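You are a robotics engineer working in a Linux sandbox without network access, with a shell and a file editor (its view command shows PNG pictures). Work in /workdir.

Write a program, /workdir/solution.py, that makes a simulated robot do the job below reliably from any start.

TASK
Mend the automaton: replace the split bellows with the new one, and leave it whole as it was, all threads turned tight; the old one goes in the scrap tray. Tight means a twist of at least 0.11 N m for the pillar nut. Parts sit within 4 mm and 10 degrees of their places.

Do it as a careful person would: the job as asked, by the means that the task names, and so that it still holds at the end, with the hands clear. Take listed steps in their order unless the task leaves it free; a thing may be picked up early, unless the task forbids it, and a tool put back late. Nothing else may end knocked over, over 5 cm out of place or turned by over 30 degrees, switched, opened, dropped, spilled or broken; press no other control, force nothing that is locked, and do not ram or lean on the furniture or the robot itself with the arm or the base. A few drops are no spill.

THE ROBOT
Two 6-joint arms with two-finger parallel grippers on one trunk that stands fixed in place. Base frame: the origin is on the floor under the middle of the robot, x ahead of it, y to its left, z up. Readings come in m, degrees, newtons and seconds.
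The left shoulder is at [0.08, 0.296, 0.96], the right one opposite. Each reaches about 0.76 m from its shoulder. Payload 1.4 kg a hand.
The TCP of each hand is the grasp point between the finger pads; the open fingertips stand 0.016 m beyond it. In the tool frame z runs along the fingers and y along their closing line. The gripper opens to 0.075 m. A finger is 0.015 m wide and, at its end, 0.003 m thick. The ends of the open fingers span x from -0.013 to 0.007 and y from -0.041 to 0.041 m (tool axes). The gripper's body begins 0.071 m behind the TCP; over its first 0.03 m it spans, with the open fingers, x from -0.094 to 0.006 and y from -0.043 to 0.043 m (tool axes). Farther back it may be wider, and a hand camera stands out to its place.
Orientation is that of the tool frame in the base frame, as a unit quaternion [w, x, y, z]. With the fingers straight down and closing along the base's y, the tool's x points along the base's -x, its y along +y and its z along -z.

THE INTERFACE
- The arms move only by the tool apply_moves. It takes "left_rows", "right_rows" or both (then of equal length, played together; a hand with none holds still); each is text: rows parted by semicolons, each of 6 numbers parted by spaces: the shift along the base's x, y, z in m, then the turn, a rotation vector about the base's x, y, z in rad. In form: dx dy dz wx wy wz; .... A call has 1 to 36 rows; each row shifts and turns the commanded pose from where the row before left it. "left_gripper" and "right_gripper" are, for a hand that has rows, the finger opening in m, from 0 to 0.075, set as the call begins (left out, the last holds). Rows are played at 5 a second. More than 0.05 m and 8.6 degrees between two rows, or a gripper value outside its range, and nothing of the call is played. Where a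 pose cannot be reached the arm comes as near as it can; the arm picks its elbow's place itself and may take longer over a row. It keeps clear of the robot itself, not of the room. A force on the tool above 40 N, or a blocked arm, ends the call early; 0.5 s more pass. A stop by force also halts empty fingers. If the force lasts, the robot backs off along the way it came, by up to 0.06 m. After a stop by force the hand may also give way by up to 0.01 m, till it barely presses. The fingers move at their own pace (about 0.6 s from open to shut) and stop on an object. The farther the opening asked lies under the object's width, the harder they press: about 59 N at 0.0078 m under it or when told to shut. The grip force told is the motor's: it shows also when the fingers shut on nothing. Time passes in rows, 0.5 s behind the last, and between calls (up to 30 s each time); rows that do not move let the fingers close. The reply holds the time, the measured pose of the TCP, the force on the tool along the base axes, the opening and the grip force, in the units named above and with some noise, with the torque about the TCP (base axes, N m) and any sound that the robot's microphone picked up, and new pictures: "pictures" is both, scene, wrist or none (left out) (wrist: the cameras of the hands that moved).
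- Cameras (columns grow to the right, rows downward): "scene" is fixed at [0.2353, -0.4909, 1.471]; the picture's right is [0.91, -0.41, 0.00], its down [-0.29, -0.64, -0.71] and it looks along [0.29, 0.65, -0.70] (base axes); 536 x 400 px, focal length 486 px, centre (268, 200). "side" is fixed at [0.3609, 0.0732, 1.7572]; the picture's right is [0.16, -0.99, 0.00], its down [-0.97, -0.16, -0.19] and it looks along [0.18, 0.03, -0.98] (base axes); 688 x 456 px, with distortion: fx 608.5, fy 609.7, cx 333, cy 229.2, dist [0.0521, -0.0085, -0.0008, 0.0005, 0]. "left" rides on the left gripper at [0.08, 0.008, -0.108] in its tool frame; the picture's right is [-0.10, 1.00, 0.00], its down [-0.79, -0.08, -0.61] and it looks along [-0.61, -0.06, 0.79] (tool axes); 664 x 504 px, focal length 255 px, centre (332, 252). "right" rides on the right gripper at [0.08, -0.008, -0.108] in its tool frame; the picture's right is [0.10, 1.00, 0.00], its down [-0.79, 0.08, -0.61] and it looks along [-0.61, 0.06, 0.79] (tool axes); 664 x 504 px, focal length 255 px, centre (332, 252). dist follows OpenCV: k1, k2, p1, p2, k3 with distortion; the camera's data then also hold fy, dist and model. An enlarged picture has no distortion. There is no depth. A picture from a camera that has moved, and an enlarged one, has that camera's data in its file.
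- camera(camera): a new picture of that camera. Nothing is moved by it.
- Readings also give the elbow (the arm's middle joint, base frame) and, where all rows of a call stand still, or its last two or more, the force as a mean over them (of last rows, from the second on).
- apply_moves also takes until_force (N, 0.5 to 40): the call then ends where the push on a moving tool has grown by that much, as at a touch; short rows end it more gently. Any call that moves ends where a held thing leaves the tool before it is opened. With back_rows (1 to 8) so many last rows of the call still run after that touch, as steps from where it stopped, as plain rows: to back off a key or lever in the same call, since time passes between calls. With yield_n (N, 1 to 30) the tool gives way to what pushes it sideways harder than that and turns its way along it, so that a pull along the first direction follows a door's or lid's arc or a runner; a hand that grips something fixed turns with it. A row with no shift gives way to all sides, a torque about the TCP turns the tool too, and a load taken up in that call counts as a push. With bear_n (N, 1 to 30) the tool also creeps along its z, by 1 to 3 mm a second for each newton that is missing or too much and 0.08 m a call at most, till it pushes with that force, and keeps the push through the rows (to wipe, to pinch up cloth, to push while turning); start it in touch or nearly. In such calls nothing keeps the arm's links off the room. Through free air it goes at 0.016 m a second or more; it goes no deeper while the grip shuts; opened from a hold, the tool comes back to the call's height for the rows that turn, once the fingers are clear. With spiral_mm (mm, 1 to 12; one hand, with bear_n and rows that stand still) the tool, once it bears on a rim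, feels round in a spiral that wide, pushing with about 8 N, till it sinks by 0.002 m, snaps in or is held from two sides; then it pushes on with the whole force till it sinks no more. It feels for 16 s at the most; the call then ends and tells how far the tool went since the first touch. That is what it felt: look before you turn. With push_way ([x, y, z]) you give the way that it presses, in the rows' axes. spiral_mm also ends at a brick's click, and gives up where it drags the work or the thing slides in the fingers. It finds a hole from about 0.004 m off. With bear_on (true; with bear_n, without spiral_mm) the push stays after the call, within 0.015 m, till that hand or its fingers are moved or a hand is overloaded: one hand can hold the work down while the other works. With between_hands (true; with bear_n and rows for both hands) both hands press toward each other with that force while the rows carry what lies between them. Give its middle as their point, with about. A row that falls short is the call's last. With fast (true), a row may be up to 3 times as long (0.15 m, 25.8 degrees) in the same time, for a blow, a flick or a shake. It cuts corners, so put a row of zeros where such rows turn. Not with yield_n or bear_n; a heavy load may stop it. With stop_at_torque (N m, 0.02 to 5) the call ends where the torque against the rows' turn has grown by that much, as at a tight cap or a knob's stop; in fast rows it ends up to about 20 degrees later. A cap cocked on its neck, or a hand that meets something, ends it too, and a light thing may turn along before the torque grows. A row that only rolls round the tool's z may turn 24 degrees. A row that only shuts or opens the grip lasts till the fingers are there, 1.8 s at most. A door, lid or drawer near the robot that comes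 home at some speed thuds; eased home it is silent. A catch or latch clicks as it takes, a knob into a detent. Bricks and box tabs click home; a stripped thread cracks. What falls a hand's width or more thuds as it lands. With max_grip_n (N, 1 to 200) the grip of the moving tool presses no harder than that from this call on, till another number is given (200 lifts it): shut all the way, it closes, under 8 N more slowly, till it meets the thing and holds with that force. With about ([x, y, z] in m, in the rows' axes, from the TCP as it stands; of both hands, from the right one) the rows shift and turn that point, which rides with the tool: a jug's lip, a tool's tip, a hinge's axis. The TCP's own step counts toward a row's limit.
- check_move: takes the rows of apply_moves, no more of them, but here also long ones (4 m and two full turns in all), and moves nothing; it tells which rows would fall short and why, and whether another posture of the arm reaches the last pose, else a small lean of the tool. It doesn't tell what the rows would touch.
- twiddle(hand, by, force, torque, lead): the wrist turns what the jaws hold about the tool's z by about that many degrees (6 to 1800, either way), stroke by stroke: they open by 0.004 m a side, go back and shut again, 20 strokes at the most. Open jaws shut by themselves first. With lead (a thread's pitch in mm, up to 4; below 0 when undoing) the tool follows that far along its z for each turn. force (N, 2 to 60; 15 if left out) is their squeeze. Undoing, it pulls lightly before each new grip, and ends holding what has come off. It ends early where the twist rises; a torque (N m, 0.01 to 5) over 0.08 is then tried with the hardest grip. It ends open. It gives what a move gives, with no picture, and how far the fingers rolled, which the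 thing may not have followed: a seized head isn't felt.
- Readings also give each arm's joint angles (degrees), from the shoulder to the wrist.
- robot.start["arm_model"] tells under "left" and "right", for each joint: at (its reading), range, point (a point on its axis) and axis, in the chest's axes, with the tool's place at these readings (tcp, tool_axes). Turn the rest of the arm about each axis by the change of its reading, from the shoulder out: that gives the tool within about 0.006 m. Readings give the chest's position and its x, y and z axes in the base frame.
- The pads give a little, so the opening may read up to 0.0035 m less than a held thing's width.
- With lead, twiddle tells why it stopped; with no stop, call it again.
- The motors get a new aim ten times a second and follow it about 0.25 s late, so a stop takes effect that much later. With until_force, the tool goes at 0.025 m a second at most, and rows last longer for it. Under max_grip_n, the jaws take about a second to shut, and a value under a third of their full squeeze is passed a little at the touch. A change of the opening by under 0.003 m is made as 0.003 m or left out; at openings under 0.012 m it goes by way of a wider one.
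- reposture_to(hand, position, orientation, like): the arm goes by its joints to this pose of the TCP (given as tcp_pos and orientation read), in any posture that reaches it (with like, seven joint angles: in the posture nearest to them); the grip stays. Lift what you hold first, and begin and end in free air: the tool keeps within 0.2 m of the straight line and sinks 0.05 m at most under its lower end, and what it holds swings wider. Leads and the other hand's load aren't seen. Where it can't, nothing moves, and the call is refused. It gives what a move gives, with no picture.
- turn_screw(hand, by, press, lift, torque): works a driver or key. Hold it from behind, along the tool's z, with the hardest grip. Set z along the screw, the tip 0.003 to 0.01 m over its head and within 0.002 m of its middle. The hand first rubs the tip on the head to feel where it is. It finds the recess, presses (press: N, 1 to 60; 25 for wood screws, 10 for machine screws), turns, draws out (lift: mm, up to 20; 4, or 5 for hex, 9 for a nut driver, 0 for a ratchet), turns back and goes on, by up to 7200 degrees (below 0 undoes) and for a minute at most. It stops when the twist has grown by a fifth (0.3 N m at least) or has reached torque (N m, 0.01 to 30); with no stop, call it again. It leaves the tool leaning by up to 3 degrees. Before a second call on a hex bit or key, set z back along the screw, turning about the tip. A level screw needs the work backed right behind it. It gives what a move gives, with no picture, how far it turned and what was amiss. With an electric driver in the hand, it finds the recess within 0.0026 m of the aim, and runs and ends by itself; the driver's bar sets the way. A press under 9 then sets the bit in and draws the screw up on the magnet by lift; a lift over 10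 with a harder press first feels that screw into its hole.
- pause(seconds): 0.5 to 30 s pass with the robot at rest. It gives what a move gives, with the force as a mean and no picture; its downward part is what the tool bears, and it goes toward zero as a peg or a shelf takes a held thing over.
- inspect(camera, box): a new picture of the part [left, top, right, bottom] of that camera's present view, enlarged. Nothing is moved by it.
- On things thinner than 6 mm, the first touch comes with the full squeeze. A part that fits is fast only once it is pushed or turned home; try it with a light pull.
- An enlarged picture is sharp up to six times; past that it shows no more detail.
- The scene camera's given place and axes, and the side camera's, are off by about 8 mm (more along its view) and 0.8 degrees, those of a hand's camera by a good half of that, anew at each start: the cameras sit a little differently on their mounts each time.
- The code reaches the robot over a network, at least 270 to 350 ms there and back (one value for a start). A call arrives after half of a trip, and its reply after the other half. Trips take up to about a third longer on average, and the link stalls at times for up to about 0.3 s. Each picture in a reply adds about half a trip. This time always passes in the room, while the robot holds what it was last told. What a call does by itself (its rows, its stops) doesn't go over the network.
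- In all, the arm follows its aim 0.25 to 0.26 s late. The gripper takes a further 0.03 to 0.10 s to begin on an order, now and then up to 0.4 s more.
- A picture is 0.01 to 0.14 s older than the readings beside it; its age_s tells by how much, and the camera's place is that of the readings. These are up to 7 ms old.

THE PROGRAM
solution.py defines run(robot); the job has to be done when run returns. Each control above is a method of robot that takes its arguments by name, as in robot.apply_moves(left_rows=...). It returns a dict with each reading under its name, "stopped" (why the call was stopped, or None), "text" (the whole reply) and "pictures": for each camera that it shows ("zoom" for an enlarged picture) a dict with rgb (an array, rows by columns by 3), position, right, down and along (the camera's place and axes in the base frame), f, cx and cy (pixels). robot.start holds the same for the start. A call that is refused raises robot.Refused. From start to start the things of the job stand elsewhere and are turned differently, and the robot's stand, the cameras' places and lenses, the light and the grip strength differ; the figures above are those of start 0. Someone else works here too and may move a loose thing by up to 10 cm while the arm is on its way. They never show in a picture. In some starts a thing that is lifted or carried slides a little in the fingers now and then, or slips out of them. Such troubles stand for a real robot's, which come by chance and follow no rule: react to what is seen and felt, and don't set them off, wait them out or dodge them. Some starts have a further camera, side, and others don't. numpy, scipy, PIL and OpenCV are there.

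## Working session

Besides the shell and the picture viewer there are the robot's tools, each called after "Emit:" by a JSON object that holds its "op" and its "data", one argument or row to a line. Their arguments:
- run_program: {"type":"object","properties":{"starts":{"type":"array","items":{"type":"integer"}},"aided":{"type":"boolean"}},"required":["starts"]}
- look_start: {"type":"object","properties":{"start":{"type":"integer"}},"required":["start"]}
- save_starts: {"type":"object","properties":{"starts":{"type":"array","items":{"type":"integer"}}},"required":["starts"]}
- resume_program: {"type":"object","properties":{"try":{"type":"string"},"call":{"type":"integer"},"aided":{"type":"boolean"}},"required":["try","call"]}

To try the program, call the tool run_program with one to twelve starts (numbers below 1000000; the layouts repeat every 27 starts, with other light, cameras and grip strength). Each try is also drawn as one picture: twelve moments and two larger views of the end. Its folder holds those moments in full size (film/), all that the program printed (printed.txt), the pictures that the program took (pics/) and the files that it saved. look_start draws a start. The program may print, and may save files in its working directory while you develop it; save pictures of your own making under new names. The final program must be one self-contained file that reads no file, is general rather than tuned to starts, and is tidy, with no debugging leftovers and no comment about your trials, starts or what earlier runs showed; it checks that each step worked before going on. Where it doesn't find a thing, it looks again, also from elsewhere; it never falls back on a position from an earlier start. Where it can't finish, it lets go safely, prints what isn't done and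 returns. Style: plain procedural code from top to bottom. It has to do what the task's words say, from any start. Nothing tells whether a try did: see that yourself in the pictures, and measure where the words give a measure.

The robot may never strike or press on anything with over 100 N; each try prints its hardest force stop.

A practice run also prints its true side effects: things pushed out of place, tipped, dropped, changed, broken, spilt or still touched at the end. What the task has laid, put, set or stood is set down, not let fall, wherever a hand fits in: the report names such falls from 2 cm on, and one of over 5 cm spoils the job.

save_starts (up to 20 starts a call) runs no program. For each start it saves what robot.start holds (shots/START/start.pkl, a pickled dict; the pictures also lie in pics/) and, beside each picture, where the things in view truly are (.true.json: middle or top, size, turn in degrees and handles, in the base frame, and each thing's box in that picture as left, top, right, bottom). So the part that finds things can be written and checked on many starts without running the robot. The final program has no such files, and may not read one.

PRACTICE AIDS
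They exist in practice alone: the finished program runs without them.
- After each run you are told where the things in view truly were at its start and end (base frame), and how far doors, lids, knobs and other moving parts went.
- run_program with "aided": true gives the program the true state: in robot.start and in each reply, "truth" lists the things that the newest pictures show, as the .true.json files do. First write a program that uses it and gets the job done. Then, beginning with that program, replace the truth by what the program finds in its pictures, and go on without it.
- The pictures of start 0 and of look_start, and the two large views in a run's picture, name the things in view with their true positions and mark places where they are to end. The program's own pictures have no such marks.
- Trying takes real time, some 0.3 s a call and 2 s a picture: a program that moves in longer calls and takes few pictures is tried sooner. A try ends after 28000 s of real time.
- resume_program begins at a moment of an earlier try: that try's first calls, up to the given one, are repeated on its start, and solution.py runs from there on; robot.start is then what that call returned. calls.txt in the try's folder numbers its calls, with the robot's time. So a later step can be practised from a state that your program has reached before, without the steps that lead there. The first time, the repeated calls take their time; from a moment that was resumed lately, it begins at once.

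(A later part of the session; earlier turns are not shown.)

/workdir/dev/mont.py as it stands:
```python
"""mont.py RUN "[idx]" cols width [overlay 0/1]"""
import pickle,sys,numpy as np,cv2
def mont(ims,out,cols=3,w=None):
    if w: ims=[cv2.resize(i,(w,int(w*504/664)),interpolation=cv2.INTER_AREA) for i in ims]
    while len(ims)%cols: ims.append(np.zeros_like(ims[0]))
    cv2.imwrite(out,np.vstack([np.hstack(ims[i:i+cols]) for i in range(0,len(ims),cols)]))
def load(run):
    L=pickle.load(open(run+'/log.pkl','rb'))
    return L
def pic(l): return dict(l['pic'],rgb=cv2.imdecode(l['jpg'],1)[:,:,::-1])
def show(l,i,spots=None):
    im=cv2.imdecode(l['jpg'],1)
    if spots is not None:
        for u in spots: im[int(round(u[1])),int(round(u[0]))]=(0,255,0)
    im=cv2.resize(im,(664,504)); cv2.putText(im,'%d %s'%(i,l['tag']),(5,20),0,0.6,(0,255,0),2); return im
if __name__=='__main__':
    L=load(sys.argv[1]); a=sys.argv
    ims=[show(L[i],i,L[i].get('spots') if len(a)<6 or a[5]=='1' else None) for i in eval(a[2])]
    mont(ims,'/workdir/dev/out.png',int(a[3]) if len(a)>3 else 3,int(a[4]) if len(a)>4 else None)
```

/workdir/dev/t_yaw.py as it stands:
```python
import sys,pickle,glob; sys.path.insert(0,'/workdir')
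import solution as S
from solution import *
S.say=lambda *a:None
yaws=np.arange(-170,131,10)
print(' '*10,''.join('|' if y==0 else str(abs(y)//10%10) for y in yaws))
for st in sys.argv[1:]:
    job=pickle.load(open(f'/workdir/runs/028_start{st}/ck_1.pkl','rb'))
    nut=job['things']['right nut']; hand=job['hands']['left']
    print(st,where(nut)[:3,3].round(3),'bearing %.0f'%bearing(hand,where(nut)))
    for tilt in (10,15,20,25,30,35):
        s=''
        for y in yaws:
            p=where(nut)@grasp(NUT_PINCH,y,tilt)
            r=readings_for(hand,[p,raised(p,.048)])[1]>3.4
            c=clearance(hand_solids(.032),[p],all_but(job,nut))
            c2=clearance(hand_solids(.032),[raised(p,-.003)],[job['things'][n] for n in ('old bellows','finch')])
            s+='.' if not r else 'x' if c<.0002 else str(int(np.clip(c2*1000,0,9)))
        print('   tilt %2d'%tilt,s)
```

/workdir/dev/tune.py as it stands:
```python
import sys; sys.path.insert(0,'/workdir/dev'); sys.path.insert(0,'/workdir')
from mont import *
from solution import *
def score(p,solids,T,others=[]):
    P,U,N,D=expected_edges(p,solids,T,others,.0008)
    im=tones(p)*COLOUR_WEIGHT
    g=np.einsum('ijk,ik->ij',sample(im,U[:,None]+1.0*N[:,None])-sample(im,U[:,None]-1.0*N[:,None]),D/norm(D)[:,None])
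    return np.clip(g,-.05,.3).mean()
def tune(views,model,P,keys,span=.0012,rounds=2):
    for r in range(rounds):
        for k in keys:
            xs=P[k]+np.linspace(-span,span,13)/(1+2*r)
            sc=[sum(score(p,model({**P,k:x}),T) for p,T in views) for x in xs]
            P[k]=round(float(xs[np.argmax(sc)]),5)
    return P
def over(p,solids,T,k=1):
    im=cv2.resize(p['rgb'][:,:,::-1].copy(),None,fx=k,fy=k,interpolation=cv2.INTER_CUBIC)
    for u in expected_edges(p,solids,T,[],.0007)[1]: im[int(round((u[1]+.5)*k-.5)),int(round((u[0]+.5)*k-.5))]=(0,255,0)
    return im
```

```bash
cd /workdir && tail -12 runs/033_start120/log.txt | cut -c1-200; tail -5 runs/033_start120/calls.txt; grep -B6 -A3 "left the tool" runs/028_start108/log.txt runs/017_start7/log.txt runs/017_start16/log.txt -h | cut -c1-200
```

```text
     rest F [-1.2  1.4 -0.2] [-1.65 -0.96 15.42]
     rest F [-1.6  1.1  0.6] [-1.65 -0.96 15.42]
     rest F [-0.5  1.3  1.1] [-1.65 -0.96 15.42]
  #13 look l bed q 0.94 reach 0.005 [ 1.5  2.   0.2 -0.1 -0.1 -0.1]
  #14 look l left nut q 0.95 reach 0.003 [ 0.1 -0.1 -0.2 -0.1  0.2 -0. ]
  rise 4.78 (thought 5.00)
    TR [('pillar nu', [0.526, 0.152, 0.816], 123.0, 0), ('pillar nu', [0.529, 0.028, 0.811], -89.0, 0), ('movement ', [0.528, 0.09, 0.779], -89.0, 0)]
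   SW 10/0 open yaw -67 off [ 1.8 -4.   4.5] F [ 9.3 -2.1 -0.1] Tz -0.02 gap 0.0322 t 394.5
STOP stopped in row 9 (left hand): the held thing left the tool; the commanded pose is now the measured one []
   SW 10/0 shut yaw 53 off [  4.7 -14.5   5.5] F [11.6 -4.2  0.2] Tz -0.04 gap 0.0 t 397.8
GAVE UP left
END wall 206
158 388.9 s apply_moves
159 389.3 s inspect
160 391.0 s inspect
161 394.5 s apply_moves
162 397.8 s apply_moves
 lift   t 294.1 pinch [-0.5 61.8 87.9] yaw 50 lag [0.5 0.1 1.5] F [-0.3, -0.1, -0.7] Tz -0.03 gap 0.0238 thing [-0.4 62.1 73.2  0.   0.3  0. ] 
 lift   t 296.1 pinch [-1.1 62.2 95.7] yaw 50 lag [ 1.7 -0.5  5.6] F [-0.1, 0.3, -0.8] Tz 0.01 gap 0.0238 thing [-1.1 62.5 81.   0.3  0.7  0. ] 
 lift   t 298.1 pinch [  0.9  61.5 110.1] yaw 50 lag [ 0.9 -0.5  3.7] F [2.3, -0.9, -0.5] Tz 0.01 gap 0.0238 thing [ 1.2 61.6 95.4 -0.1 -0.3  0.1] 
 lift   t 299.8 pinch [ -0.7  61.5 115. ] yaw 50 lag [ 1.8 -0.6  4.6] F [-0.4, 0.5, -1.4] Tz -0.05 gap 0.0238 thing [ -0.6  61.8 100.3   0.1   0.1   0.1] 
SPOT [  4.93 150.28  -0.01  -0.01   0.     0.07]
  go height 0.080
STOP stopped in row 10 (left hand): the held thing left the tool; the commanded pose is now the measured one []
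MISHAP the left nut has slipped out of the fingers
===== lay_aside left nut 304.6
  #38 look l bed q 0.93 reach 0.012 [ 0.7 -2.7 -0.2  0.9 -0.6  0.1]
--
 lift   t 1329.0 pinch [-79.  130.   31.1] yaw -16 lag [ 3.9 -2.   7.6] F [0.3, -0.2, -1.0] Tz 0.0 gap 0.0236 thing [-81.1 130.6  17.   -0.    0.   -0.4] 
 lift   t 1330.9 pinch [-79.7 130.4  42. ] yaw -16 lag [ 5.1 -2.2  5.6] F [0.0, -0.1, -1.1] Tz 0.0 gap 0.0236 thing [-81.8 130.9  27.9  -0.1  -0.1  -0.4] 
 lift   t 1332.6 pinch [-78.  131.2  46.5] yaw -16 lag [ 4.4 -3.2  7.2] F [-0.2, 0.5, -1.7] Tz 0.0 gap 0.0236 thing [-80.  131.8  32.4  -0.1  -0.1  -0.4] 
  #179 look l left nut q 0.98 reach 0.002 [ 0.7 -0.2 -0.5 -0.3 -0.5 -0.3]
    TR [('pillar nu', [0.453, 0.22, 0.778], 129.0, 0), ('pillar nu', [0.43, -0.02, 0.747], 63.0, 0), ('movement ', [0.53, 0.09, 0.779], -90.0, 0)]
  go height 0.050
STOP stopped in row 8 (left hand): the held thing left the tool; the commanded pose is now the measured one []
MISHAP the left nut has slipped out of the fingers
    TR [('pillar nu', [0.453, 0.22, 0.778], 129.0, 0), ('pillar nu', [0.43, -0.02, 0.747], 63.0, 0), ('movement ', [0.53, 0.09, 0.779], -90.0, 0)]
===== screw_on left nut 1336.8
--
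  #220 look l right nut q 0.97 reach 0.005 [-0.7  0.5 -0.4 -1.5 -0.4  0.5]
  #221 look l right nut q 0.96 reach 0.005 [-0.5 -1.8  0.1 -1.6 -0.7 -0.2]
 round  t 1658.4 pinch [-101.4 -108.7   13.8] yaw -50 lag [-0.8 -0.9 -1.4] F [-2.0, 1.9, 0.6] Tz 0.0 gap 0.0318 thing [-101.4 -108.5    2.6   -0.    -0.    -4.6] 
 closed t 1659.9 pinch [-101.4 -109.    13.9] yaw -50 lag [-0.8 -0.6 -1.4] F [-1.4, 1.0, 0.0] Tz 0.0 gap 0.0226 thing [-101.4 -108.5    2.6   -0.    -0.    -4.6] 
 lift   t 1661.8 pinch [-104.6 -105.7   15.2] yaw -50 lag [ 2.3 -3.7  5. ] F [1.6, -0.5, -2.1] Tz 0.0 gap 0.0226 thing [-105.  -105.3    4.     0.6    0.9   -4.6] 
 lift   t 1663.9 pinch [-101.3 -109.5   29.8] yaw -50 lag [ 2.1 -3.1  5. ] F [0.5, -1.1, -1.1] Tz -0.01 gap 0.0226 thing [-101.5 -109.2   18.6    0.1   -0.1   -4.8] 
STOP stopped in row 5 (left hand): the held thing left the tool; the commanded pose is now the measured one []
 lift   t 1666.6 pinch [ -99.8 -111.    39.2] yaw -50 lag [0. 0. 0.] F [0.7, -0.1, -0.4] Tz 0.03 gap 0.0 thing [-100.  -110.8   28.    -0.5   -0.3   -4.6] 
MISHAP the right nut has slipped out of the fingers
    TR [('pillar nu', [0.53, 0.152, 0.811], 70.0, 0), ('pillar nu', [0.43, -0.02, 0.747], 63.0, 0), ('movement ', [0.53, 0.09, 0.779], -90.0, 0)]
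--
  #74 look l bed q 0.87 reach 0.005 [ 0.3  0.8  0.1  0.  -0.2  0.2]
  #75 look l right nut q 0.98 reach 0.003 [-0.3 -0.4  0.2 -0.  -0.2  0. ]
  rise 5.11 (thought 4.89)
    TR [('pillar nu', [0.391, 0.167, 0.747], 172.0, 0), ('pillar nu', [0.479, -0.023, 0.816], -30.0, 0), ('movement ', [0.478, 0.039, 0.779], -90.0, 0)]
 lift   t 677.4 pinch [ -0.6 -62.1  88.6] yaw 22 lag [0.5 0.1 0.7] F [-0.4, -0.4, -0.6] Tz 0.0 gap 0.0225 thing [  0.5 -61.6  76.    0.2   0.3   0. ] 
 lift   t 679.3 pinch [ -2.5 -61.6  94.1] yaw 22 lag [ 2.  -1.   4.5] F [-1.4, 2.2, -1.8] Tz -0.02 gap 0.0225 thing [ -1.4 -61.   81.5   0.5   0.4  -0. ] 
STOP stopped in row 6 (left hand): the held thing left the tool; the commanded pose is now the measured one []
 lift   t 681.6 pinch [  0.7 -62.7 110.3] yaw 22 lag [0. 0. 0.] F [-8.8, 7.8, -1.3] Tz 0.03 gap 0.0022 thing [  2.  -62.2  97.7  -0.2  -0.3   0.1] 
MISHAP the right nut has slipped out of the fingers
    TR [('pillar nu', [0.391, 0.167, 0.747], 172.0, 0), ('pillar nu', [0.479, -0.023, 0.816], -30.0, 0), ('movement ', [0.478, 0.039, 0.779], -90.0, 0)]
```

```bash
cd /workdir; for s in 108 109 110 111 112 114 118 121 125 126 127; do grep -E "^ tight|=====" runs/028_start$s/log.txt | sed -E 's/^ tight.*Tz ([-0-9.]+).*/\1/; s/=====.*/|/' | tr '\n' ' ' | tr -s '| '; echo; done; python3 - <<'EOF'
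import glob,json
for s in range(20):
    for f in glob.glob(f'/workdir/shots/{s}/pics/*scene*.true.json'):
        T=json.load(open(f)); T=T if isinstance(T,list) else T.get('things',T)
        print(s,[t.get('centre',t.get('middle')) for t in T if t['name']=='movement bed'],end='; ')
EOF
```

```text
| | | | | | | | | | 0.25 0.22 0.17 0.1 0.12 0.06 0.04 0.01 0.11 0.21 0.3 0.34 | 0.18 0.18 0.17 0.1 0.04 -0.14 -0.01 0.03 0.08 0.22 0.29 0.28 | 
| | | | | | | 0.24 0.31 0.27 0.21 0.19 0.16 0.11 0.06 0.04 0.01 0.18 0.28 0.38 | 0.02 0.09 0.17 0.28 0.32 | 
| | | | | | | 0.26 0.28 0.32 | 0.21 0.23 0.25 0.35 0.33 | 
| | | | | | | 0.18 0.24 0.28 0.31 | 0.05 0.03 0.01 0.0 0.14 0.18 0.29 0.28 | 
| | | | | | | 0.25 0.25 0.38 0.38 | 0.12 0.11 0.19 0.07 0.04 0.01 -0.06 0.1 0.23 0.23 0.3 0.33 | 
| | | | | | | 0.18 0.27 0.24 0.2 0.15 0.1 0.07 -0.01 0.0 0.03 0.17 0.25 0.3 0.36 | 0.14 0.09 0.06 0.08 -0.03 -0.02 0.06 0.2 0.23 0.22 0.27 0.3 0.35 | 
| | | | | | | 0.02 -0.03 0.19 0.26 0.35 0.35 | 0.18 0.24 0.3 0.28 | 
| | | | | | | | 0.21 0.24 0.31 0.35 | 0.18 0.12 0.11 0.09 0.01 0.02 -0.04 0.08 0.14 0.23 0.27 0.28 0.29 | 
| | | | | | | 0.18 0.17 0.14 0.05 0.09 0.0 0.02 0.17 0.29 0.31 | | 0.17 0.13 0.11 -0.01 -0.03 0.09 0.22 0.29 0.35 | 
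| | | | | | | 0.24 0.28 0.25 0.25 0.18 0.12 0.14 0.07 0.05 0.0 0.05 0.22 0.3 0.36 | 0.09 0.23 0.21 0.26 0.3 0.3 | 
| | | | | | | 0.19 0.11 0.0 0.06 0.0 0.13 0.24 0.37 0.37 | 0.02 0.02 0.19 0.23 0.23 0.27 0.32 0.4 | 
0 [[0.53, 0.14, 0.779]]; 1 [[0.43, 0.04, 0.779]]; 2 [[0.43, 0.04, 0.779]]; 3 [[0.43, 0.14, 0.779]]; 4 [[0.53, 0.14, 0.779]]; 5 [[0.48, 0.09, 0.779]]; 6 [[0.43, 0.09, 0.779]]; 7 [[0.53, 0.09, 0.779]]; 8 [[0.43, 0.09, 0.779]]; 9 [[0.53, 0.04, 0.779]]; 10 [[0.43, 0.09, 0.779]]; 11 [[0.53, 0.09, 0.779]]; 12 [[0.53, 0.09, 0.779]]; 13 [[0.43, 0.09, 0.779]]; 14 [[0.53, 0.09, 0.779]]; 15 [[0.43, 0.04, 0.779]]; 16 [[0.48, 0.04, 0.779]]; 17 [[0.48, 0.09, 0.779]]; 18 [[0.48, 0.04, 0.779]]; 19 [[0.48, 0.04, 0.779]]; 
```

```bash
cd /workdir && grep -n -A45 "===== scrap" runs/028_start108/log.txt | head -75 | cut -c1-130; grep -n "FOUND tray" -B6 runs/028_start108/log.txt | cut -c1-130; grep -B8 -A3 "stopped on its way" runs/028_start125/log.txt | cut -c1-330
```

```text
161:===== scrap old bellows 7.4
162-  go height 0.080
163-  go height 0.035
164-  #72 look r bed q 0.90 reach 0.025 [-3.2 -4.   0.4 -1.7  0.3  0.3]
165-  go height 0.035
166-  #73 look r bed q 0.92 reach 0.012 [ 0.4  4.  -2.5  0.5 -0.4  0. ]
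167-   comb 0.45 [0. 0. 1.] [ 477. -132.  120.]
168-   comb 0.19 [0. 0. 1.] [ 510. -182.  130.]
169-   comb 0.18 [0. 0. 1.] [444. -82. 120.]
170-   comb 0.30 [0. 0. 1.] [ 490. -118.   40.]
171-  #76 look r tray q 0.31 reach 0.015 [-0.7 -5.8  1.1 -0.1 -1.5 -6.2]
172-   comb 0.23 [0. 0. 1.] [ 500. -168.  130.]
173-   comb 0.18 [0. 0. 1.] [ 525. -185.   70.]
174-  #78 look r tray q 0.36 reach 0.015 [-5.5  9.3 -5.1  0.6  1.2 -5.7]
175-   comb 0.20 [0. 0. 1.] [453. -97. 120.]
176-   comb 0.13 [0. 0. 1.] [459. -67.  20.]
177-  #80 look r tray q 0.42 reach 0.015 [ 10.  -16.1  -2.2   0.    1.6   4.1]
178-  go height 0.035
179-  #81 look r bed q 0.88 reach 0.012 [-4.5  6.4  1.9 -0.6 -0.3 -0.2]
180-   comb 0.36 [0. 0. 1.] [790.  85. 100.]
181-   comb 0.30 [0. 0. 1.] [ 477. -127.  120.]
182-   comb 0.18 [0. 0. 1.] [ 502. -169.  130.]
183-   comb 0.21 [0. 0. 1.] [805.  95. 110.]
184-  #84 look r tray q 0.29 reach 0.015 [-9.7 -4.  -0.4  0.4  0.4 -7.4]
185-   comb 0.22 [0. 0. 1.] [ 488. -116.   90.]
186-  #86 look r tray q 0.10 reach 0.015 [-0.3 -1.5  2.1 -1.2 -0.4 -0.1]
187-   comb 0.17 [0. 0. 1.] [ 502. -168.  120.]
188-  #88 look r tray q 0.32 reach 0.015 [-8.  11.2 -3.  -0.4  1.3  3.5]
189-  go height 0.035
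190-  #89 look r bed q 0.93 reach 0.012 [ 3.1 -2.  -3.6  0.9 -0.5 -0.1]
191-   comb 0.44 [0. 0. 1.] [ 473. -132.  120.]
192-   comb 0.27 [0. 0. 1.] [ 490. -157.  130.]
193-   comb 0.21 [0. 0. 1.] [444. -82. 120.]
194-   comb 0.29 [0. 0. 1.] [ 474. -132.  120.]
195-  #92 look r tray q 0.80 reach 0.015 [ 2.1  1.2 -3.5 -0.6  1.   3.8]
196-   comb 0.23 [0. 0. 1.] [ 500. -142.  150.]
197-  #94 look r tray q 0.11 reach 0.015 [-6.4 10.5 -7.4  1.2  2.6 -2.5]
198-   comb 0.20 [0. 0. 1.] [454. -97. 120.]
199-   comb 0.13 [0. 0. 1.] [459. -67.  20.]
200-  #96 look r tray q 0.38 reach 0.015 [  9.2 -14.3  -3.2  -0.9   1.1   3.7]
201-  go height 0.035
202-  #97 look r bed q 0.94 reach 0.012 [-0.6  3.4 -1.3 -0.8 -0.  -0.4]
203-   comb 0.21 [0. 0. 1.] [790.  93. 110.]
204-   comb 0.21 [0. 0. 1.] [805. 107. 100.]
205-  #100 look r tray q 0.37 reach 0.015 [ -0.3 -11.9  12.7   0.7   0.5   2. ]
206-  go height 0.035
--
229:===== scrap old bellows 782.6
230-  #117 look r bed q 0.93 reach 0.012 [ 0.2  0.6  0.1 -0.1  0.2  0.1]
231-  #118 look r bed q 0.93 reach 0.005 [ 0.4  0.2  0.1 -0.1  0.1  0.1]
232-  #119 look r old bellows q 0.92 reach 0.005 [-1.7 -0.9  2.2  0.4  0.3  0.1]
233-  go height 0.035
234-  #120 look r bed q 0.96 reach 0.025 [ 0.6 -2.3 -1.4  0.2 -0.1  0.2]
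235-  go height 0.035
236-  #121 look r bed q 0.86 reach 0.012 [-2.1  1.   1.6  0.1 -0.   0. ]
237-   comb 0.46 [0. 0. 1.] [ 477. -132.  120.]
238-   comb 0.19 [0. 0. 1.] [444. -82. 120.]
239-   comb 0.18 [0. 0. 1.] [ 506. -182.  130.]
240-   comb 0.31 [0. 0. 1.] [ 490. -119.   40.]
241-  #124 look r tray q 0.32 reach 0.015 [-0.9 -6.3  0.2 -0.3 -0.4 -6.2]
242-   comb 0.21 [0. 0. 1.] [451. -95. 120.]
243-  #126 look r tray q 0.38 reach 0.015 [ 10.1 -16.5  -1.7   0.1   1.    4. ]
244-   comb 0.23 [0. 0. 1.] [ 500. -168.  130.]
245-   comb 0.17 [0. 0. 1.] [ 521. -194.   60.]
246-  #128 look r tray q 0.27 reach 0.015 [-11.9   8.2   4.3   1.8  -0.8  -5.9]
247-  go height 0.035
248-  #129 look r bed q 0.88 reach 0.012 [ 1.5 -8.7  0.1  0.4 -0.1  0.3]
249-   comb 0.29 [0. 0. 1.] [ 477. -132.  120.]
250-   comb 0.28 [0. 0. 1.] [790.  81. 100.]
251-   comb 0.19 [0. 0. 1.] [ 506. -182.  120.]
252-   comb 0.24 [0. 0. 1.] [ 476. -130.  120.]
253-   comb 0.19 [0. 0. 1.] [805.  91. 100.]
254-  #133 look r tray q 0.31 reach 0.015 [-0.6 -8.5 13.5  1.3  0.1  2.5]
255-   comb 0.18 [0. 0. 1.] [ 505. -180.  120.]
256-  #135 look r tray q 0.25 reach 0.015 [-1.   2.7 -1.5  0.   0.6  3.7]
314-  #176 look r bed q 0.88 reach 0.012 [ 1.1 -2.  -0.9  0.2  0.1  0.2]
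315-   comb 0.30 [0. 0. 1.] [ 477. -132.  120.]
316-   comb 0.27 [0. 0. 1.] [790.  85.  90.]
317-   comb 0.19 [0. 0. 1.] [ 506. -182.  120.]
318-   comb 0.23 [0. 0. 1.] [ 477. -130.  120.]
319-  #179 look r tray q 0.83 reach 0.015 [-2.3 -0.6 -3.1  0.4  0.2  3.8]
320:FOUND tray [ 475.65 -132.47  733.48    0.     -0.    123.78] [0. 0. 1.]
  #140 look l bed q 0.94 reach 0.005 [ 0.7 -0.4 -0.6 -0.5  0.5 -0.1]
  #141 look l left nut q 0.82 reach 0.005 [ 0.5  0.4 -0.9 -0.7 -0.2  0.5]
CHECKPOINT 7 call 579 wall 1831
===== screw_on right nut 1185.2
HOLD right nut yaw -43 tilt 15 ease 1
HOLD right nut yaw -43 tilt 15 ease 1
  go height 0.155
STOP None ["left hand out of reach, approached as far as the arm can: row 11 (row 11: the arm can't take that pose from this posture; short by 0.004 m and 1.0 degrees)"]
MISHAP the left arm was stopped on its way
===== screw_on right nut 1194.2
  #142 look l bed q 0.82 reach 0.012 [-7.4  4.1 -4.9 -0.6  0.8 -0.2]
  go height 0.035
```

```bash
cd /workdir && sed -i 's#028_start{st}#{st}#; s/yaws=np.arange(-170,131,10)/yaws=np.arange(-130,61,5)/' dev/t_yaw.py && python3 dev/t_yaw.py 024_start90 017_start9 015_start9 028_start120 024_start88; python3 dev/mont.py runs/028_start108 "[74,75,76,92,133,179]" 3 520 1
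```

```text
           32211009988776655443322110|011223344556
024_start90 [ 0.53 -0.02  0.8 ] bearing -34
   tilt 10 .......................................
   tilt 15 .......................................
   tilt 20 .......................................
   tilt 25 ...........4555556421000122............
   tilt 30 ........8654444555310000122222.........
   tilt 35 .......797544444200x00x012222222.......
017_start9 [ 0.53 -0.02  0.8 ] bearing -34
   tilt 10 .......................................
   tilt 15 .......................................
   tilt 20 .......................................
   tilt 25 ...........5555556421000122............
   tilt 30 ........8654444555310000122222.........
   tilt 35 .......797544444200x00x012222222.......Traceback (most recent call last):
  File "/workdir/dev/t_yaw.py", line 9, in <module>
    nut=job['things']['right nut']; hand=job['hands']['left']
                                         ~~~~~~~~~~~~^^^^^^^^
TypeError: list indices must be integers or slices, not str
```

View /workdir/dev/out.png

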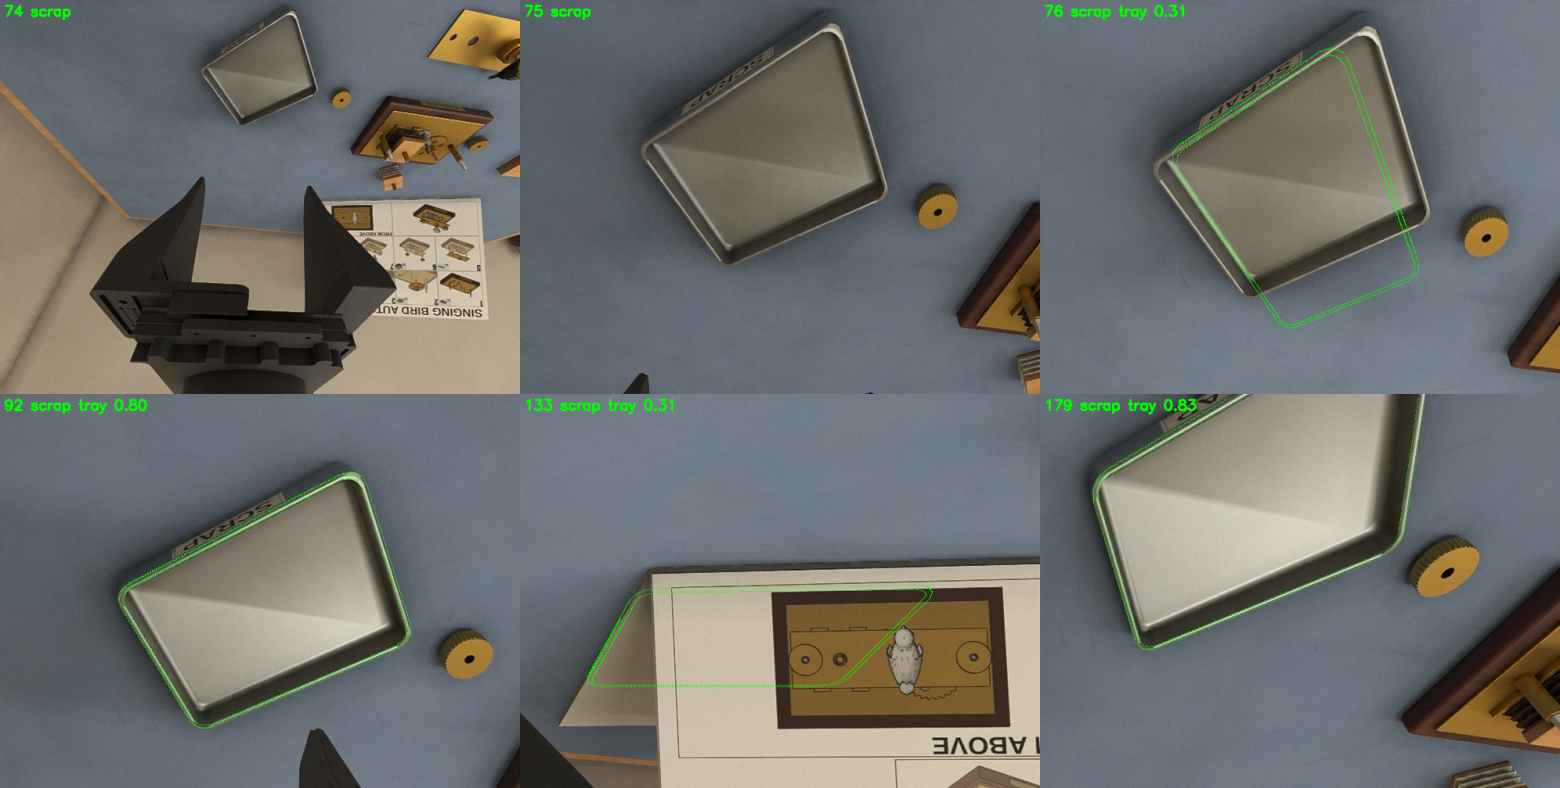

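```bash
cd /workdir && cat src/c_vision.py
```

```text
# ---------------------------------------------------------------- fitting edges in pictures

COLOUR_WEIGHT = np.array([2., 1., .7], np.float32)


def camera_pose(picture):
    return from_axes(picture['position'], [picture['right'], picture['down'], picture['along']])


def pixels(picture, points):
    centre = (picture['cx'] - .5, picture['cy'] - .5)
    return points[..., :2] / np.maximum(points[..., 2:], 1e-3) * picture['f'] + centre


def rays(picture, spots):
    centre = (picture['cx'] - .5, picture['cy'] - .5)
    return np.concatenate([(spots - centre) / picture['f'], np.ones_like(spots[..., :1])], -1)


def in_picture(picture, spots):
    height, width = picture['rgb'].shape[:2]
    return (spots > 4).all(-1) & (spots < (width - 5, height - 5)).all(-1)


def tones(picture):
    if 'tones' not in picture:
        light = cv2.GaussianBlur(picture['rgb'].astype(np.float32), (0, 0), .8) + 10
        red, green, blue = cv2.split(light)
        picture['tones'] = np.log(np.dstack([red / green, green / blue, light.mean(2) / 100]))
    return picture['tones']


def sample(image, spots):
    spots = spots.astype(np.float32)
    return cv2.remap(image, spots[..., 0], spots[..., 1], cv2.INTER_LINEAR,
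                     borderMode=cv2.BORDER_REPLICATE)


def cast(solids, ways):
    """The depth and the colour that rays from the origin meet."""
    depth = np.full(len(ways), 9.)
    colour = np.tile(TABLE, (len(ways), 1))
    for body in solids:
        slope = ways @ body['planes'][:, :3].T
        slope[np.abs(slope) < 1e-9] = 1e-9
        reach = -body['planes'][:, 3] / slope
        entries = np.where(slope < 0, reach, -9)
        entry = entries.max(1)
        hit = (entry < np.where(slope > 0, reach, 9).min(1)) & (entry > 0) & (entry < depth)
        depth[hit] = entry[hit]
        colour[hit] = body['colours'][entries[hit].argmax(1)]
    return depth, colour


def outline(solids, spacing):
    """Points on the silhouettes and creases that face the origin, with their directions."""
    points, ways = [], []
    for body in solids:
        front = np.einsum('ijk,ik->ij', body['normals'], body['ends'][:, 0]) < 0
        sharp = np.einsum('ik,ik->i', body['normals'][:, 0], body['normals'][:, 1]) < .6
        ends = body['ends'][(front[:, 0] != front[:, 1]) | (front[:, 0] & sharp)]
        if body['colour'] and len(ends):
            lengths = norm(ends[:, 1] - ends[:, 0])
            along = (ends[:, 1] - ends[:, 0]) / lengths[:, None]
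            total = np.cumsum(lengths)
            marks = np.arange(spacing / 2, total[-1], spacing)
            edge = np.searchsorted(total, marks)
            points.append(ends[edge, 1] - along[edge] * (total[edge] - marks)[:, None])
            ways.append(along[edge])
    return np.vstack(points), np.vstack(ways)


def normals_at(picture, points, ways):
    along = pixels(picture, points + 1e-4 * ways) - pixels(picture, points)
    return along[:, ::-1] * (1, -1) / np.maximum(norm(along), 1e-9)[:, None]


def expected_edges(picture, solids, pose, others, spacing):
    """Visible edge points: in the thing's frame, as pixels, their normals and colour steps."""
    seen = placed(solids, pose)
    points, ways = outline(seen, spacing)
    spots, normals = pixels(picture, points), normals_at(picture, points, ways)
    keep = (points[:, 2] > .02) & in_picture(picture, spots)
    points, spots, normals = points[keep], spots[keep], normals[keep]
    before, on, after = [cast(seen + others, rays(picture, spots + side * normals))
                         for side in (-1.5, 0, 1.5)]
    steps = (after[1] - before[1]) * COLOUR_WEIGHT
    keep = (on[0] > points[:, 2] - .0008) & (np.nan_to_num(norm(steps)) > .15)
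    return apply(inv(pose), points[keep]), spots[keep], normals[keep], steps[keep]


def seek_edges(picture, spots, normals, steps, reach):
    """How far along each normal the expected colour step lies, and a weight for it."""
    offsets = np.arange(-reach - 2, reach + 3)
    lines = sample(tones(picture), spots[:, None] + normals[:, None] * offsets[:, None])
    rise = np.einsum('ijk,ik->ij', (lines[:, 2:] - lines[:, :-2]) * COLOUR_WEIGHT,
                     steps / norm(steps)[:, None] ** 2)
    middle = rise[:, 1:-1]
    peak = (middle >= rise[:, :-2]) & (middle >= rise[:, 2:])
    score = np.minimum(middle, .6) * np.exp(-.5 * (offsets[2:-2] / reach) ** 2) * peak
    best = score.argmax(1)
    a, b, c = [rise[np.arange(len(spots)), best + k] for k in range(3)]
    fraction = np.clip(.5 * (a - c) / np.minimum(a - 2 * b + c, -1e-6), -.5, .5)
    return offsets[best + 2] + fraction, (score.max(1) > .1) * np.minimum(norm(steps), .8)


def refine(pose, misses, weights, prior, spread):
    """Robust least squares for a pose that is known beforehand to within `spread`."""
    stiffness = 1 / np.square(spread)
    for rounds in range(8):
        miss = misses(pose)
        slopes = np.array([misses(pose @ frame(e[:3], e[3:])) - miss
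                           for e in np.eye(6) * 1e-5]).T / 1e-5
        weighted = slopes.T * .3 * weights / (1 + miss ** 2) ** (1 if rounds < 3 else 1.5)
        off = inv(prior) @ pose
        change = -np.linalg.solve(weighted @ slopes + np.diag(stiffness),
                                  weighted @ miss + np.r_[off[:3, 3], turn_of(off)] * stiffness)
        pose = pose @ frame(change[:3], change[3:])
    return pose


def fit(picture, solids, others, prior, spread, start, reaches, spacing, least=20):
    """A thing's pose in the camera's frame, and the share of its edges that are found.

    The share is -1 if fewer than `least` points of its edges can be seen from here.
    """
    pose = start
    for reach in reaches:
        points, spots, normals, steps = expected_edges(picture, solids, pose, others, spacing)
        if len(points) < least:
            return pose, -1
        scale = picture['f'] / np.median(apply(pose, points)[:, 2])
        span = reach * scale
        offsets, weights = seek_edges(picture, spots, normals, steps, int(max(3, span)))
        found = spots + normals * offsets[:, None]

        def misses(trial):
            return ((pixels(picture, apply(trial, points)) - found) * normals).sum(1) / max(.7, span / 4)

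        pose = refine(pose, misses, weights, prior, spread)
    close = np.abs(misses(pose)) * max(.7, span / 4) < max(2, .0008 * scale)
    return pose, np.average((weights > 0) & close, weights=np.minimum(norm(steps), .8) ** 2)


def match(image, trials, across, steps):
    """How well each column of trial places shows the expected colour steps."""
    rise = np.einsum('ijk,ik->ij', sample(image, trials + across) - sample(image, trials - across),
                     steps / norm(steps)[:, None] ** 2)
    return np.average(np.clip(rise, -.2, .5), axis=0, weights=np.minimum(norm(steps), .8))


def slide(picture, solids, others, prior, spread, reach, spacing):
    """Slide a thing's outline over the picture, as far as `reach`, to where it matches best."""
    points, spots, normals, steps = expected_edges(picture, solids, prior, others, spacing)
    if len(points) < 10:
        return prior
    span = reach * picture['f'] / np.median(apply(prior, points)[:, 2])
    stride = max(2, span / 35)
    image = cv2.GaussianBlur(tones(picture), (0, 0), .75 * stride) * COLOUR_WEIGHT
    offsets = np.arange(-span, span + 1, stride)
    shifts = np.stack(np.meshgrid(offsets, offsets), -1).reshape(-1, 2)
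    middle = spots.mean(0)
    matches = []
    for roll in (-4, 0, 4):
        for scale in (.94, 1, 1.06):
            shape = scale * (spots - middle) @ upright((0, 0, 0), roll)[:2, :2].T + middle
            scores = match(image, shape[:, None] + shifts, stride * normals[:, None], steps)
            matches.append((scores.max(), shape + shifts[scores.argmax()]))
    found = max(matches, key=lambda pair: pair[0])[1]
    size = max(4, span)
    return refine(prior, lambda trial: (pixels(picture, apply(trial, points)) - found).ravel() / size,
                  size ** 2 / 4, prior, spread)


def unexplained(picture, known):
    """A wide picture's tones, balanced on the blue table and blank where known solids show."""
    image = tones(picture)
    bluest = image[image[..., 0] < np.percentile(image[..., 0], 25)]
    image = image - np.median(bluest, 0).astype(np.float32) + np.float32(TABLE)
    height, width = image.shape[:2]
    spots = np.stack(np.meshgrid(np.arange(0, width, 4), np.arange(0, height, 4)), -1) + 1.5
    hidden = cast(known, rays(picture, spots.reshape(-1, 2)))[0].reshape(spots.shape[:2]) < 9
    hidden = cv2.dilate(cv2.resize(hidden.astype(np.uint8), (width, height)), np.ones((7, 7)))
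    image[hidden > 0] = np.nan
    image[[0, -1]] = image[:, [0, -1]] = np.nan
    return image


def likeness(found, expected):
    """How well colours agree; the strong ones vary the most with the light."""
    slack = np.maximum(.6 * np.subtract(expected, TABLE), (.12, .16, .9)).astype(np.float32)
    return np.exp(-np.square((found - np.float32(expected)) / slack).sum(-1))


def rummage(picture, view, stance, level, places):
    """How well and where, among some places on a level face of brass, a stance's edges match best."""
    image = cv2.GaussianBlur(tones(picture), (0, 0), 1.5) * COLOUR_WEIGHT
    face, matches = inv(view) @ level, []
    ground = placed([box(.1, .1, (-.01, 0), BRASS, places.mean(0)[:2])], face)
    for yaw in stance['turns']:
        pose = face @ upright(places.mean(0), yaw)
        points, _, normals, steps = expected_edges(picture, stance['solids'], pose, ground, .002)
        if len(points) > 10:
            trials = pixels(picture, apply(pose, points)[:, None] + (places - places.mean(0)) @ face[:3, :3].T)
            scores = match(image, trials, 2 * normals[:, None], steps)
            matches.append((scores.max(), level @ upright(places[scores.argmax()], yaw)))
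    return max(matches, key=lambda match: match[0], default=(0, level))


def comb(picture, image, view, stance, places, size):
    """The poses, in squares of the table round some places, at which a stance's colours match best."""
    marks = np.linspace(-size / 2, size / 2, 25)
    shifts = np.array([(x, y, 0) for x in marks for y in marks])
    spacing = norm(np.ptp(points_of(stance['solids']), axis=0)) / 20
    matches = []
    for place, yaw in [(place, yaw) for place in places for yaw in stance['turns']]:
        pose = inv(view) @ upright(place, yaw)
        solids = placed(stance['solids'], pose)
        points, ways = outline(solids, spacing)
        spots = pixels(picture, points)
        across = normals_at(picture, points, ways) * max(3, size / 32 * picture['f'] / pose[2, 3])
        colours = np.array([cast(solids, rays(picture, spots + side))[1] for side in (-across, across)])
        edge = np.nan_to_num(norm(colours[0] - colours[1])) > .3
        if edge.sum() < 10 or points[:, 2].min() < .02:
            continue
        trials = pixels(picture, points[edge, None] + shifts @ view[:3, :3])
        scores = (likeness(sample(image, trials - across[edge, None]), colours[0, edge, None])
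                  * likeness(sample(image, trials + across[edge, None]), colours[1, edge, None]))
        scores = np.nan_to_num(scores).mean(0)
        matches.append((scores.max(), upright(place + shifts[scores.argmax()], yaw)))
    best = []
    for score, pose in sorted(matches, key=lambda match: -match[0]):
        if score > .1 and all(norm(pose[:3, 3] - other[:3, 3]) > .03 for other in best):
            best.append(pose)
            if len(best) < 4: say('   comb %.2f' % score, stance['axis'].round(1), mm(pose)[[0, 1, 5]].round())  #dev
    return best
```

```bash
cd /workdir && for f in runs/0{17,19,23,24,28}_*/log.txt; do echo -n "$(echo $f | cut -d/ -f2): "; grep -E "look . tray|FOUND tray" $f | sed -E 's/.*q ([-0-9.]+).*/\1/; s/FOUND.*/F/' | tr '\n' ' ' | cut -c1-260; done | grep -E "[0-9]\.[0-9]" | sed -E 's/^([0-9]+_start[0-9]+: )+([0-9]+_start[0-9]+: )/\2/'; cat dev/refit.py | head -40
```

```text
017_start12: 0.90 F 0.87 
017_start14: 0.88 F 0.88 
017_start2: 0.89 F 0.89 
017_start5: 0.90 F 0.74 
017_start7: 0.87 F 0.83 
017_start9: 0.92 F 0.86 
019_start28: 0.89 F 
019_start30: 0.87 F 0.33 0.30 0.34 0.27 0.22 0.90 F 0.69 0.88 
019_start33: 0.93 F 0.93 F 0.93 
019_start35: 0.91 F 
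019_start37: 0.90 F 0.89 F 0.90 
019_start42: 0.92 F 
019_start44: 0.90 F 0.91 F 0.82 
019_start45: 0.94 F 0.93 F 0.94 F 0.94 F 0.94 F 0.93 F 0.92 F 0.94 F 
019_start46: 0.10 0.48 0.48 0.32 0.01 0.97 F 0.10 0.46 0.08 0.29 0.01 0.97 F 0.07 0.45 0.06 0.23 0.01 0.97 F 0.09 0.44 0.06 0.13 0.01 0.97 F 
023_start55: 0.91 F 0.89 
023_start58: 0.85 F 0.91 
023_start60: 0.96 F 0.97 F 0.97 F 0.97 F 0.80 
023_start62: 0.91 F 0.85 
023_start64: 0.88 F 0.86 
023_start66: 0.91 F 0.86 
023_start67: 0.90 F 0.81 
023_start69: 0.93 F 0.76 
023_start71: 0.96 F 0.75 
023_start73: 0.05 0.07 0.13 0.23 0.01 0.98 F 0.11 0.17 0.07 0.31 0.01 0.97 F 0.82 
024_start82: 0.90 F 0.88 
024_start86: 0.90 F 0.69 0.82 
024_start88: 0.88 F 0.84 
024_start89: 0.91 F 0.91 F 0.89 
024_start90: 0.88 F 0.87 
024_start92: 0.25 0.39 0.47 0.50 0.35 0.36 0.28 0.83 F 0.91 
024_start95: 0.89 F 0.90 F 0.86 
024_start96: 0.87 F 0.85 
024_start97: 0.34 0.20 0.28 0.26 0.98 F 0.80 
028_start108: 0.31 0.36 0.42 0.29 0.10 0.32 0.80 0.11 0.38 0.37 0.28 0.29 0.24 0.32 0.32 0.38 0.27 0.31 0.25 0.79 0.11 0.39 0.29 0.26 0.26 0.33 0.31 0.26 0.31 0.33 0.83 F 0.87 
028_start109: 0.89 F 0.88 
028_start110: 0.89 F 0.89 
028_start111: 0.32 0.31 0.37 0.30 0.30 0.37 0.91 F 0.91 
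028_start112: 0.94 F 0.90 
028_start114: 0.94 F 0.87 
028_start118: 0.85 F 0.85 
028_start121: 0.90 F 0.82 
028_start125: 0.93 F 0.72 0.72 
028_start126: 0.93 F 0.88 
028_start127: 0.09 0.36 0.25 0.01 0.90 F 0.82 
"""helpers to redo logged fits offline"""
import sys; sys.path.insert(0,'/workdir/dev')
from tune import *
import solution
solution.say=lambda *a: None
MAKE={'bed':bed_solids,'plate':plate_solids,'finch':finch_solids,'left nut':nut_solids,'right nut':nut_solids,'tray':tray_solids,'old bellows':lambda:bellows_solids(OLD_FOLDS),'new bellows':lambda:bellows_solids(NEW_FOLDS)}
KIND={'left nut':nut_kind(),'right nut':nut_kind(),'old bellows':bellows_kind(OLD_FOLDS),'new bellows':bellows_kind(NEW_FOLDS)}
def make(T,a): return KIND[a]['stances'][T[a][2]]['solids'] if len(T[a])>2 and a in KIND else MAKE[a]()
def scene(l):
    T=l['things']; n=l['thing']
    def rides(a): return a==n or (a in T and T[a][1] is not None and rides(T[a][1]))
    view=l['true']@inv(l['mount'])
    S=[b for a in T if rides(a) for b in placed(make(T,a),inv(T[n][0])@T[a][0])]
    O=[b for a in T if not rides(a) for b in placed(make(T,a),inv(view)@T[a][0])]+placed(hand_solids(l['gap']),l['mount'])
    ext=points_of([b for b in S if b['colour']]); return S,O,norm(np.ptp(ext,axis=0))/100
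def marks(l,i):
    p=pic(l); S,O,sp=scene(l); P,U,N,D=expected_edges(p,S,l['pose'],O,sp)
    scale=p['f']/np.median(apply(l['pose'],P)[:,2]); off,w=seek_edges(p,U,N,D,int(max(3,.4*max(sp,.001)*scale)))
    im=cv2.resize(p['rgb'][:,:,::-1].copy(),None,fx=1.5,fy=1.5)
    for u,o,ww in zip(U,off,w): cv2.circle(im,(int(u[0]*1.5),int(u[1]*1.5)),1,(0,0,255) if ww==0 else (0,255,0) if abs(o)<max(1.05,.0005*scale) else (255,0,255),-1)
    return im
```

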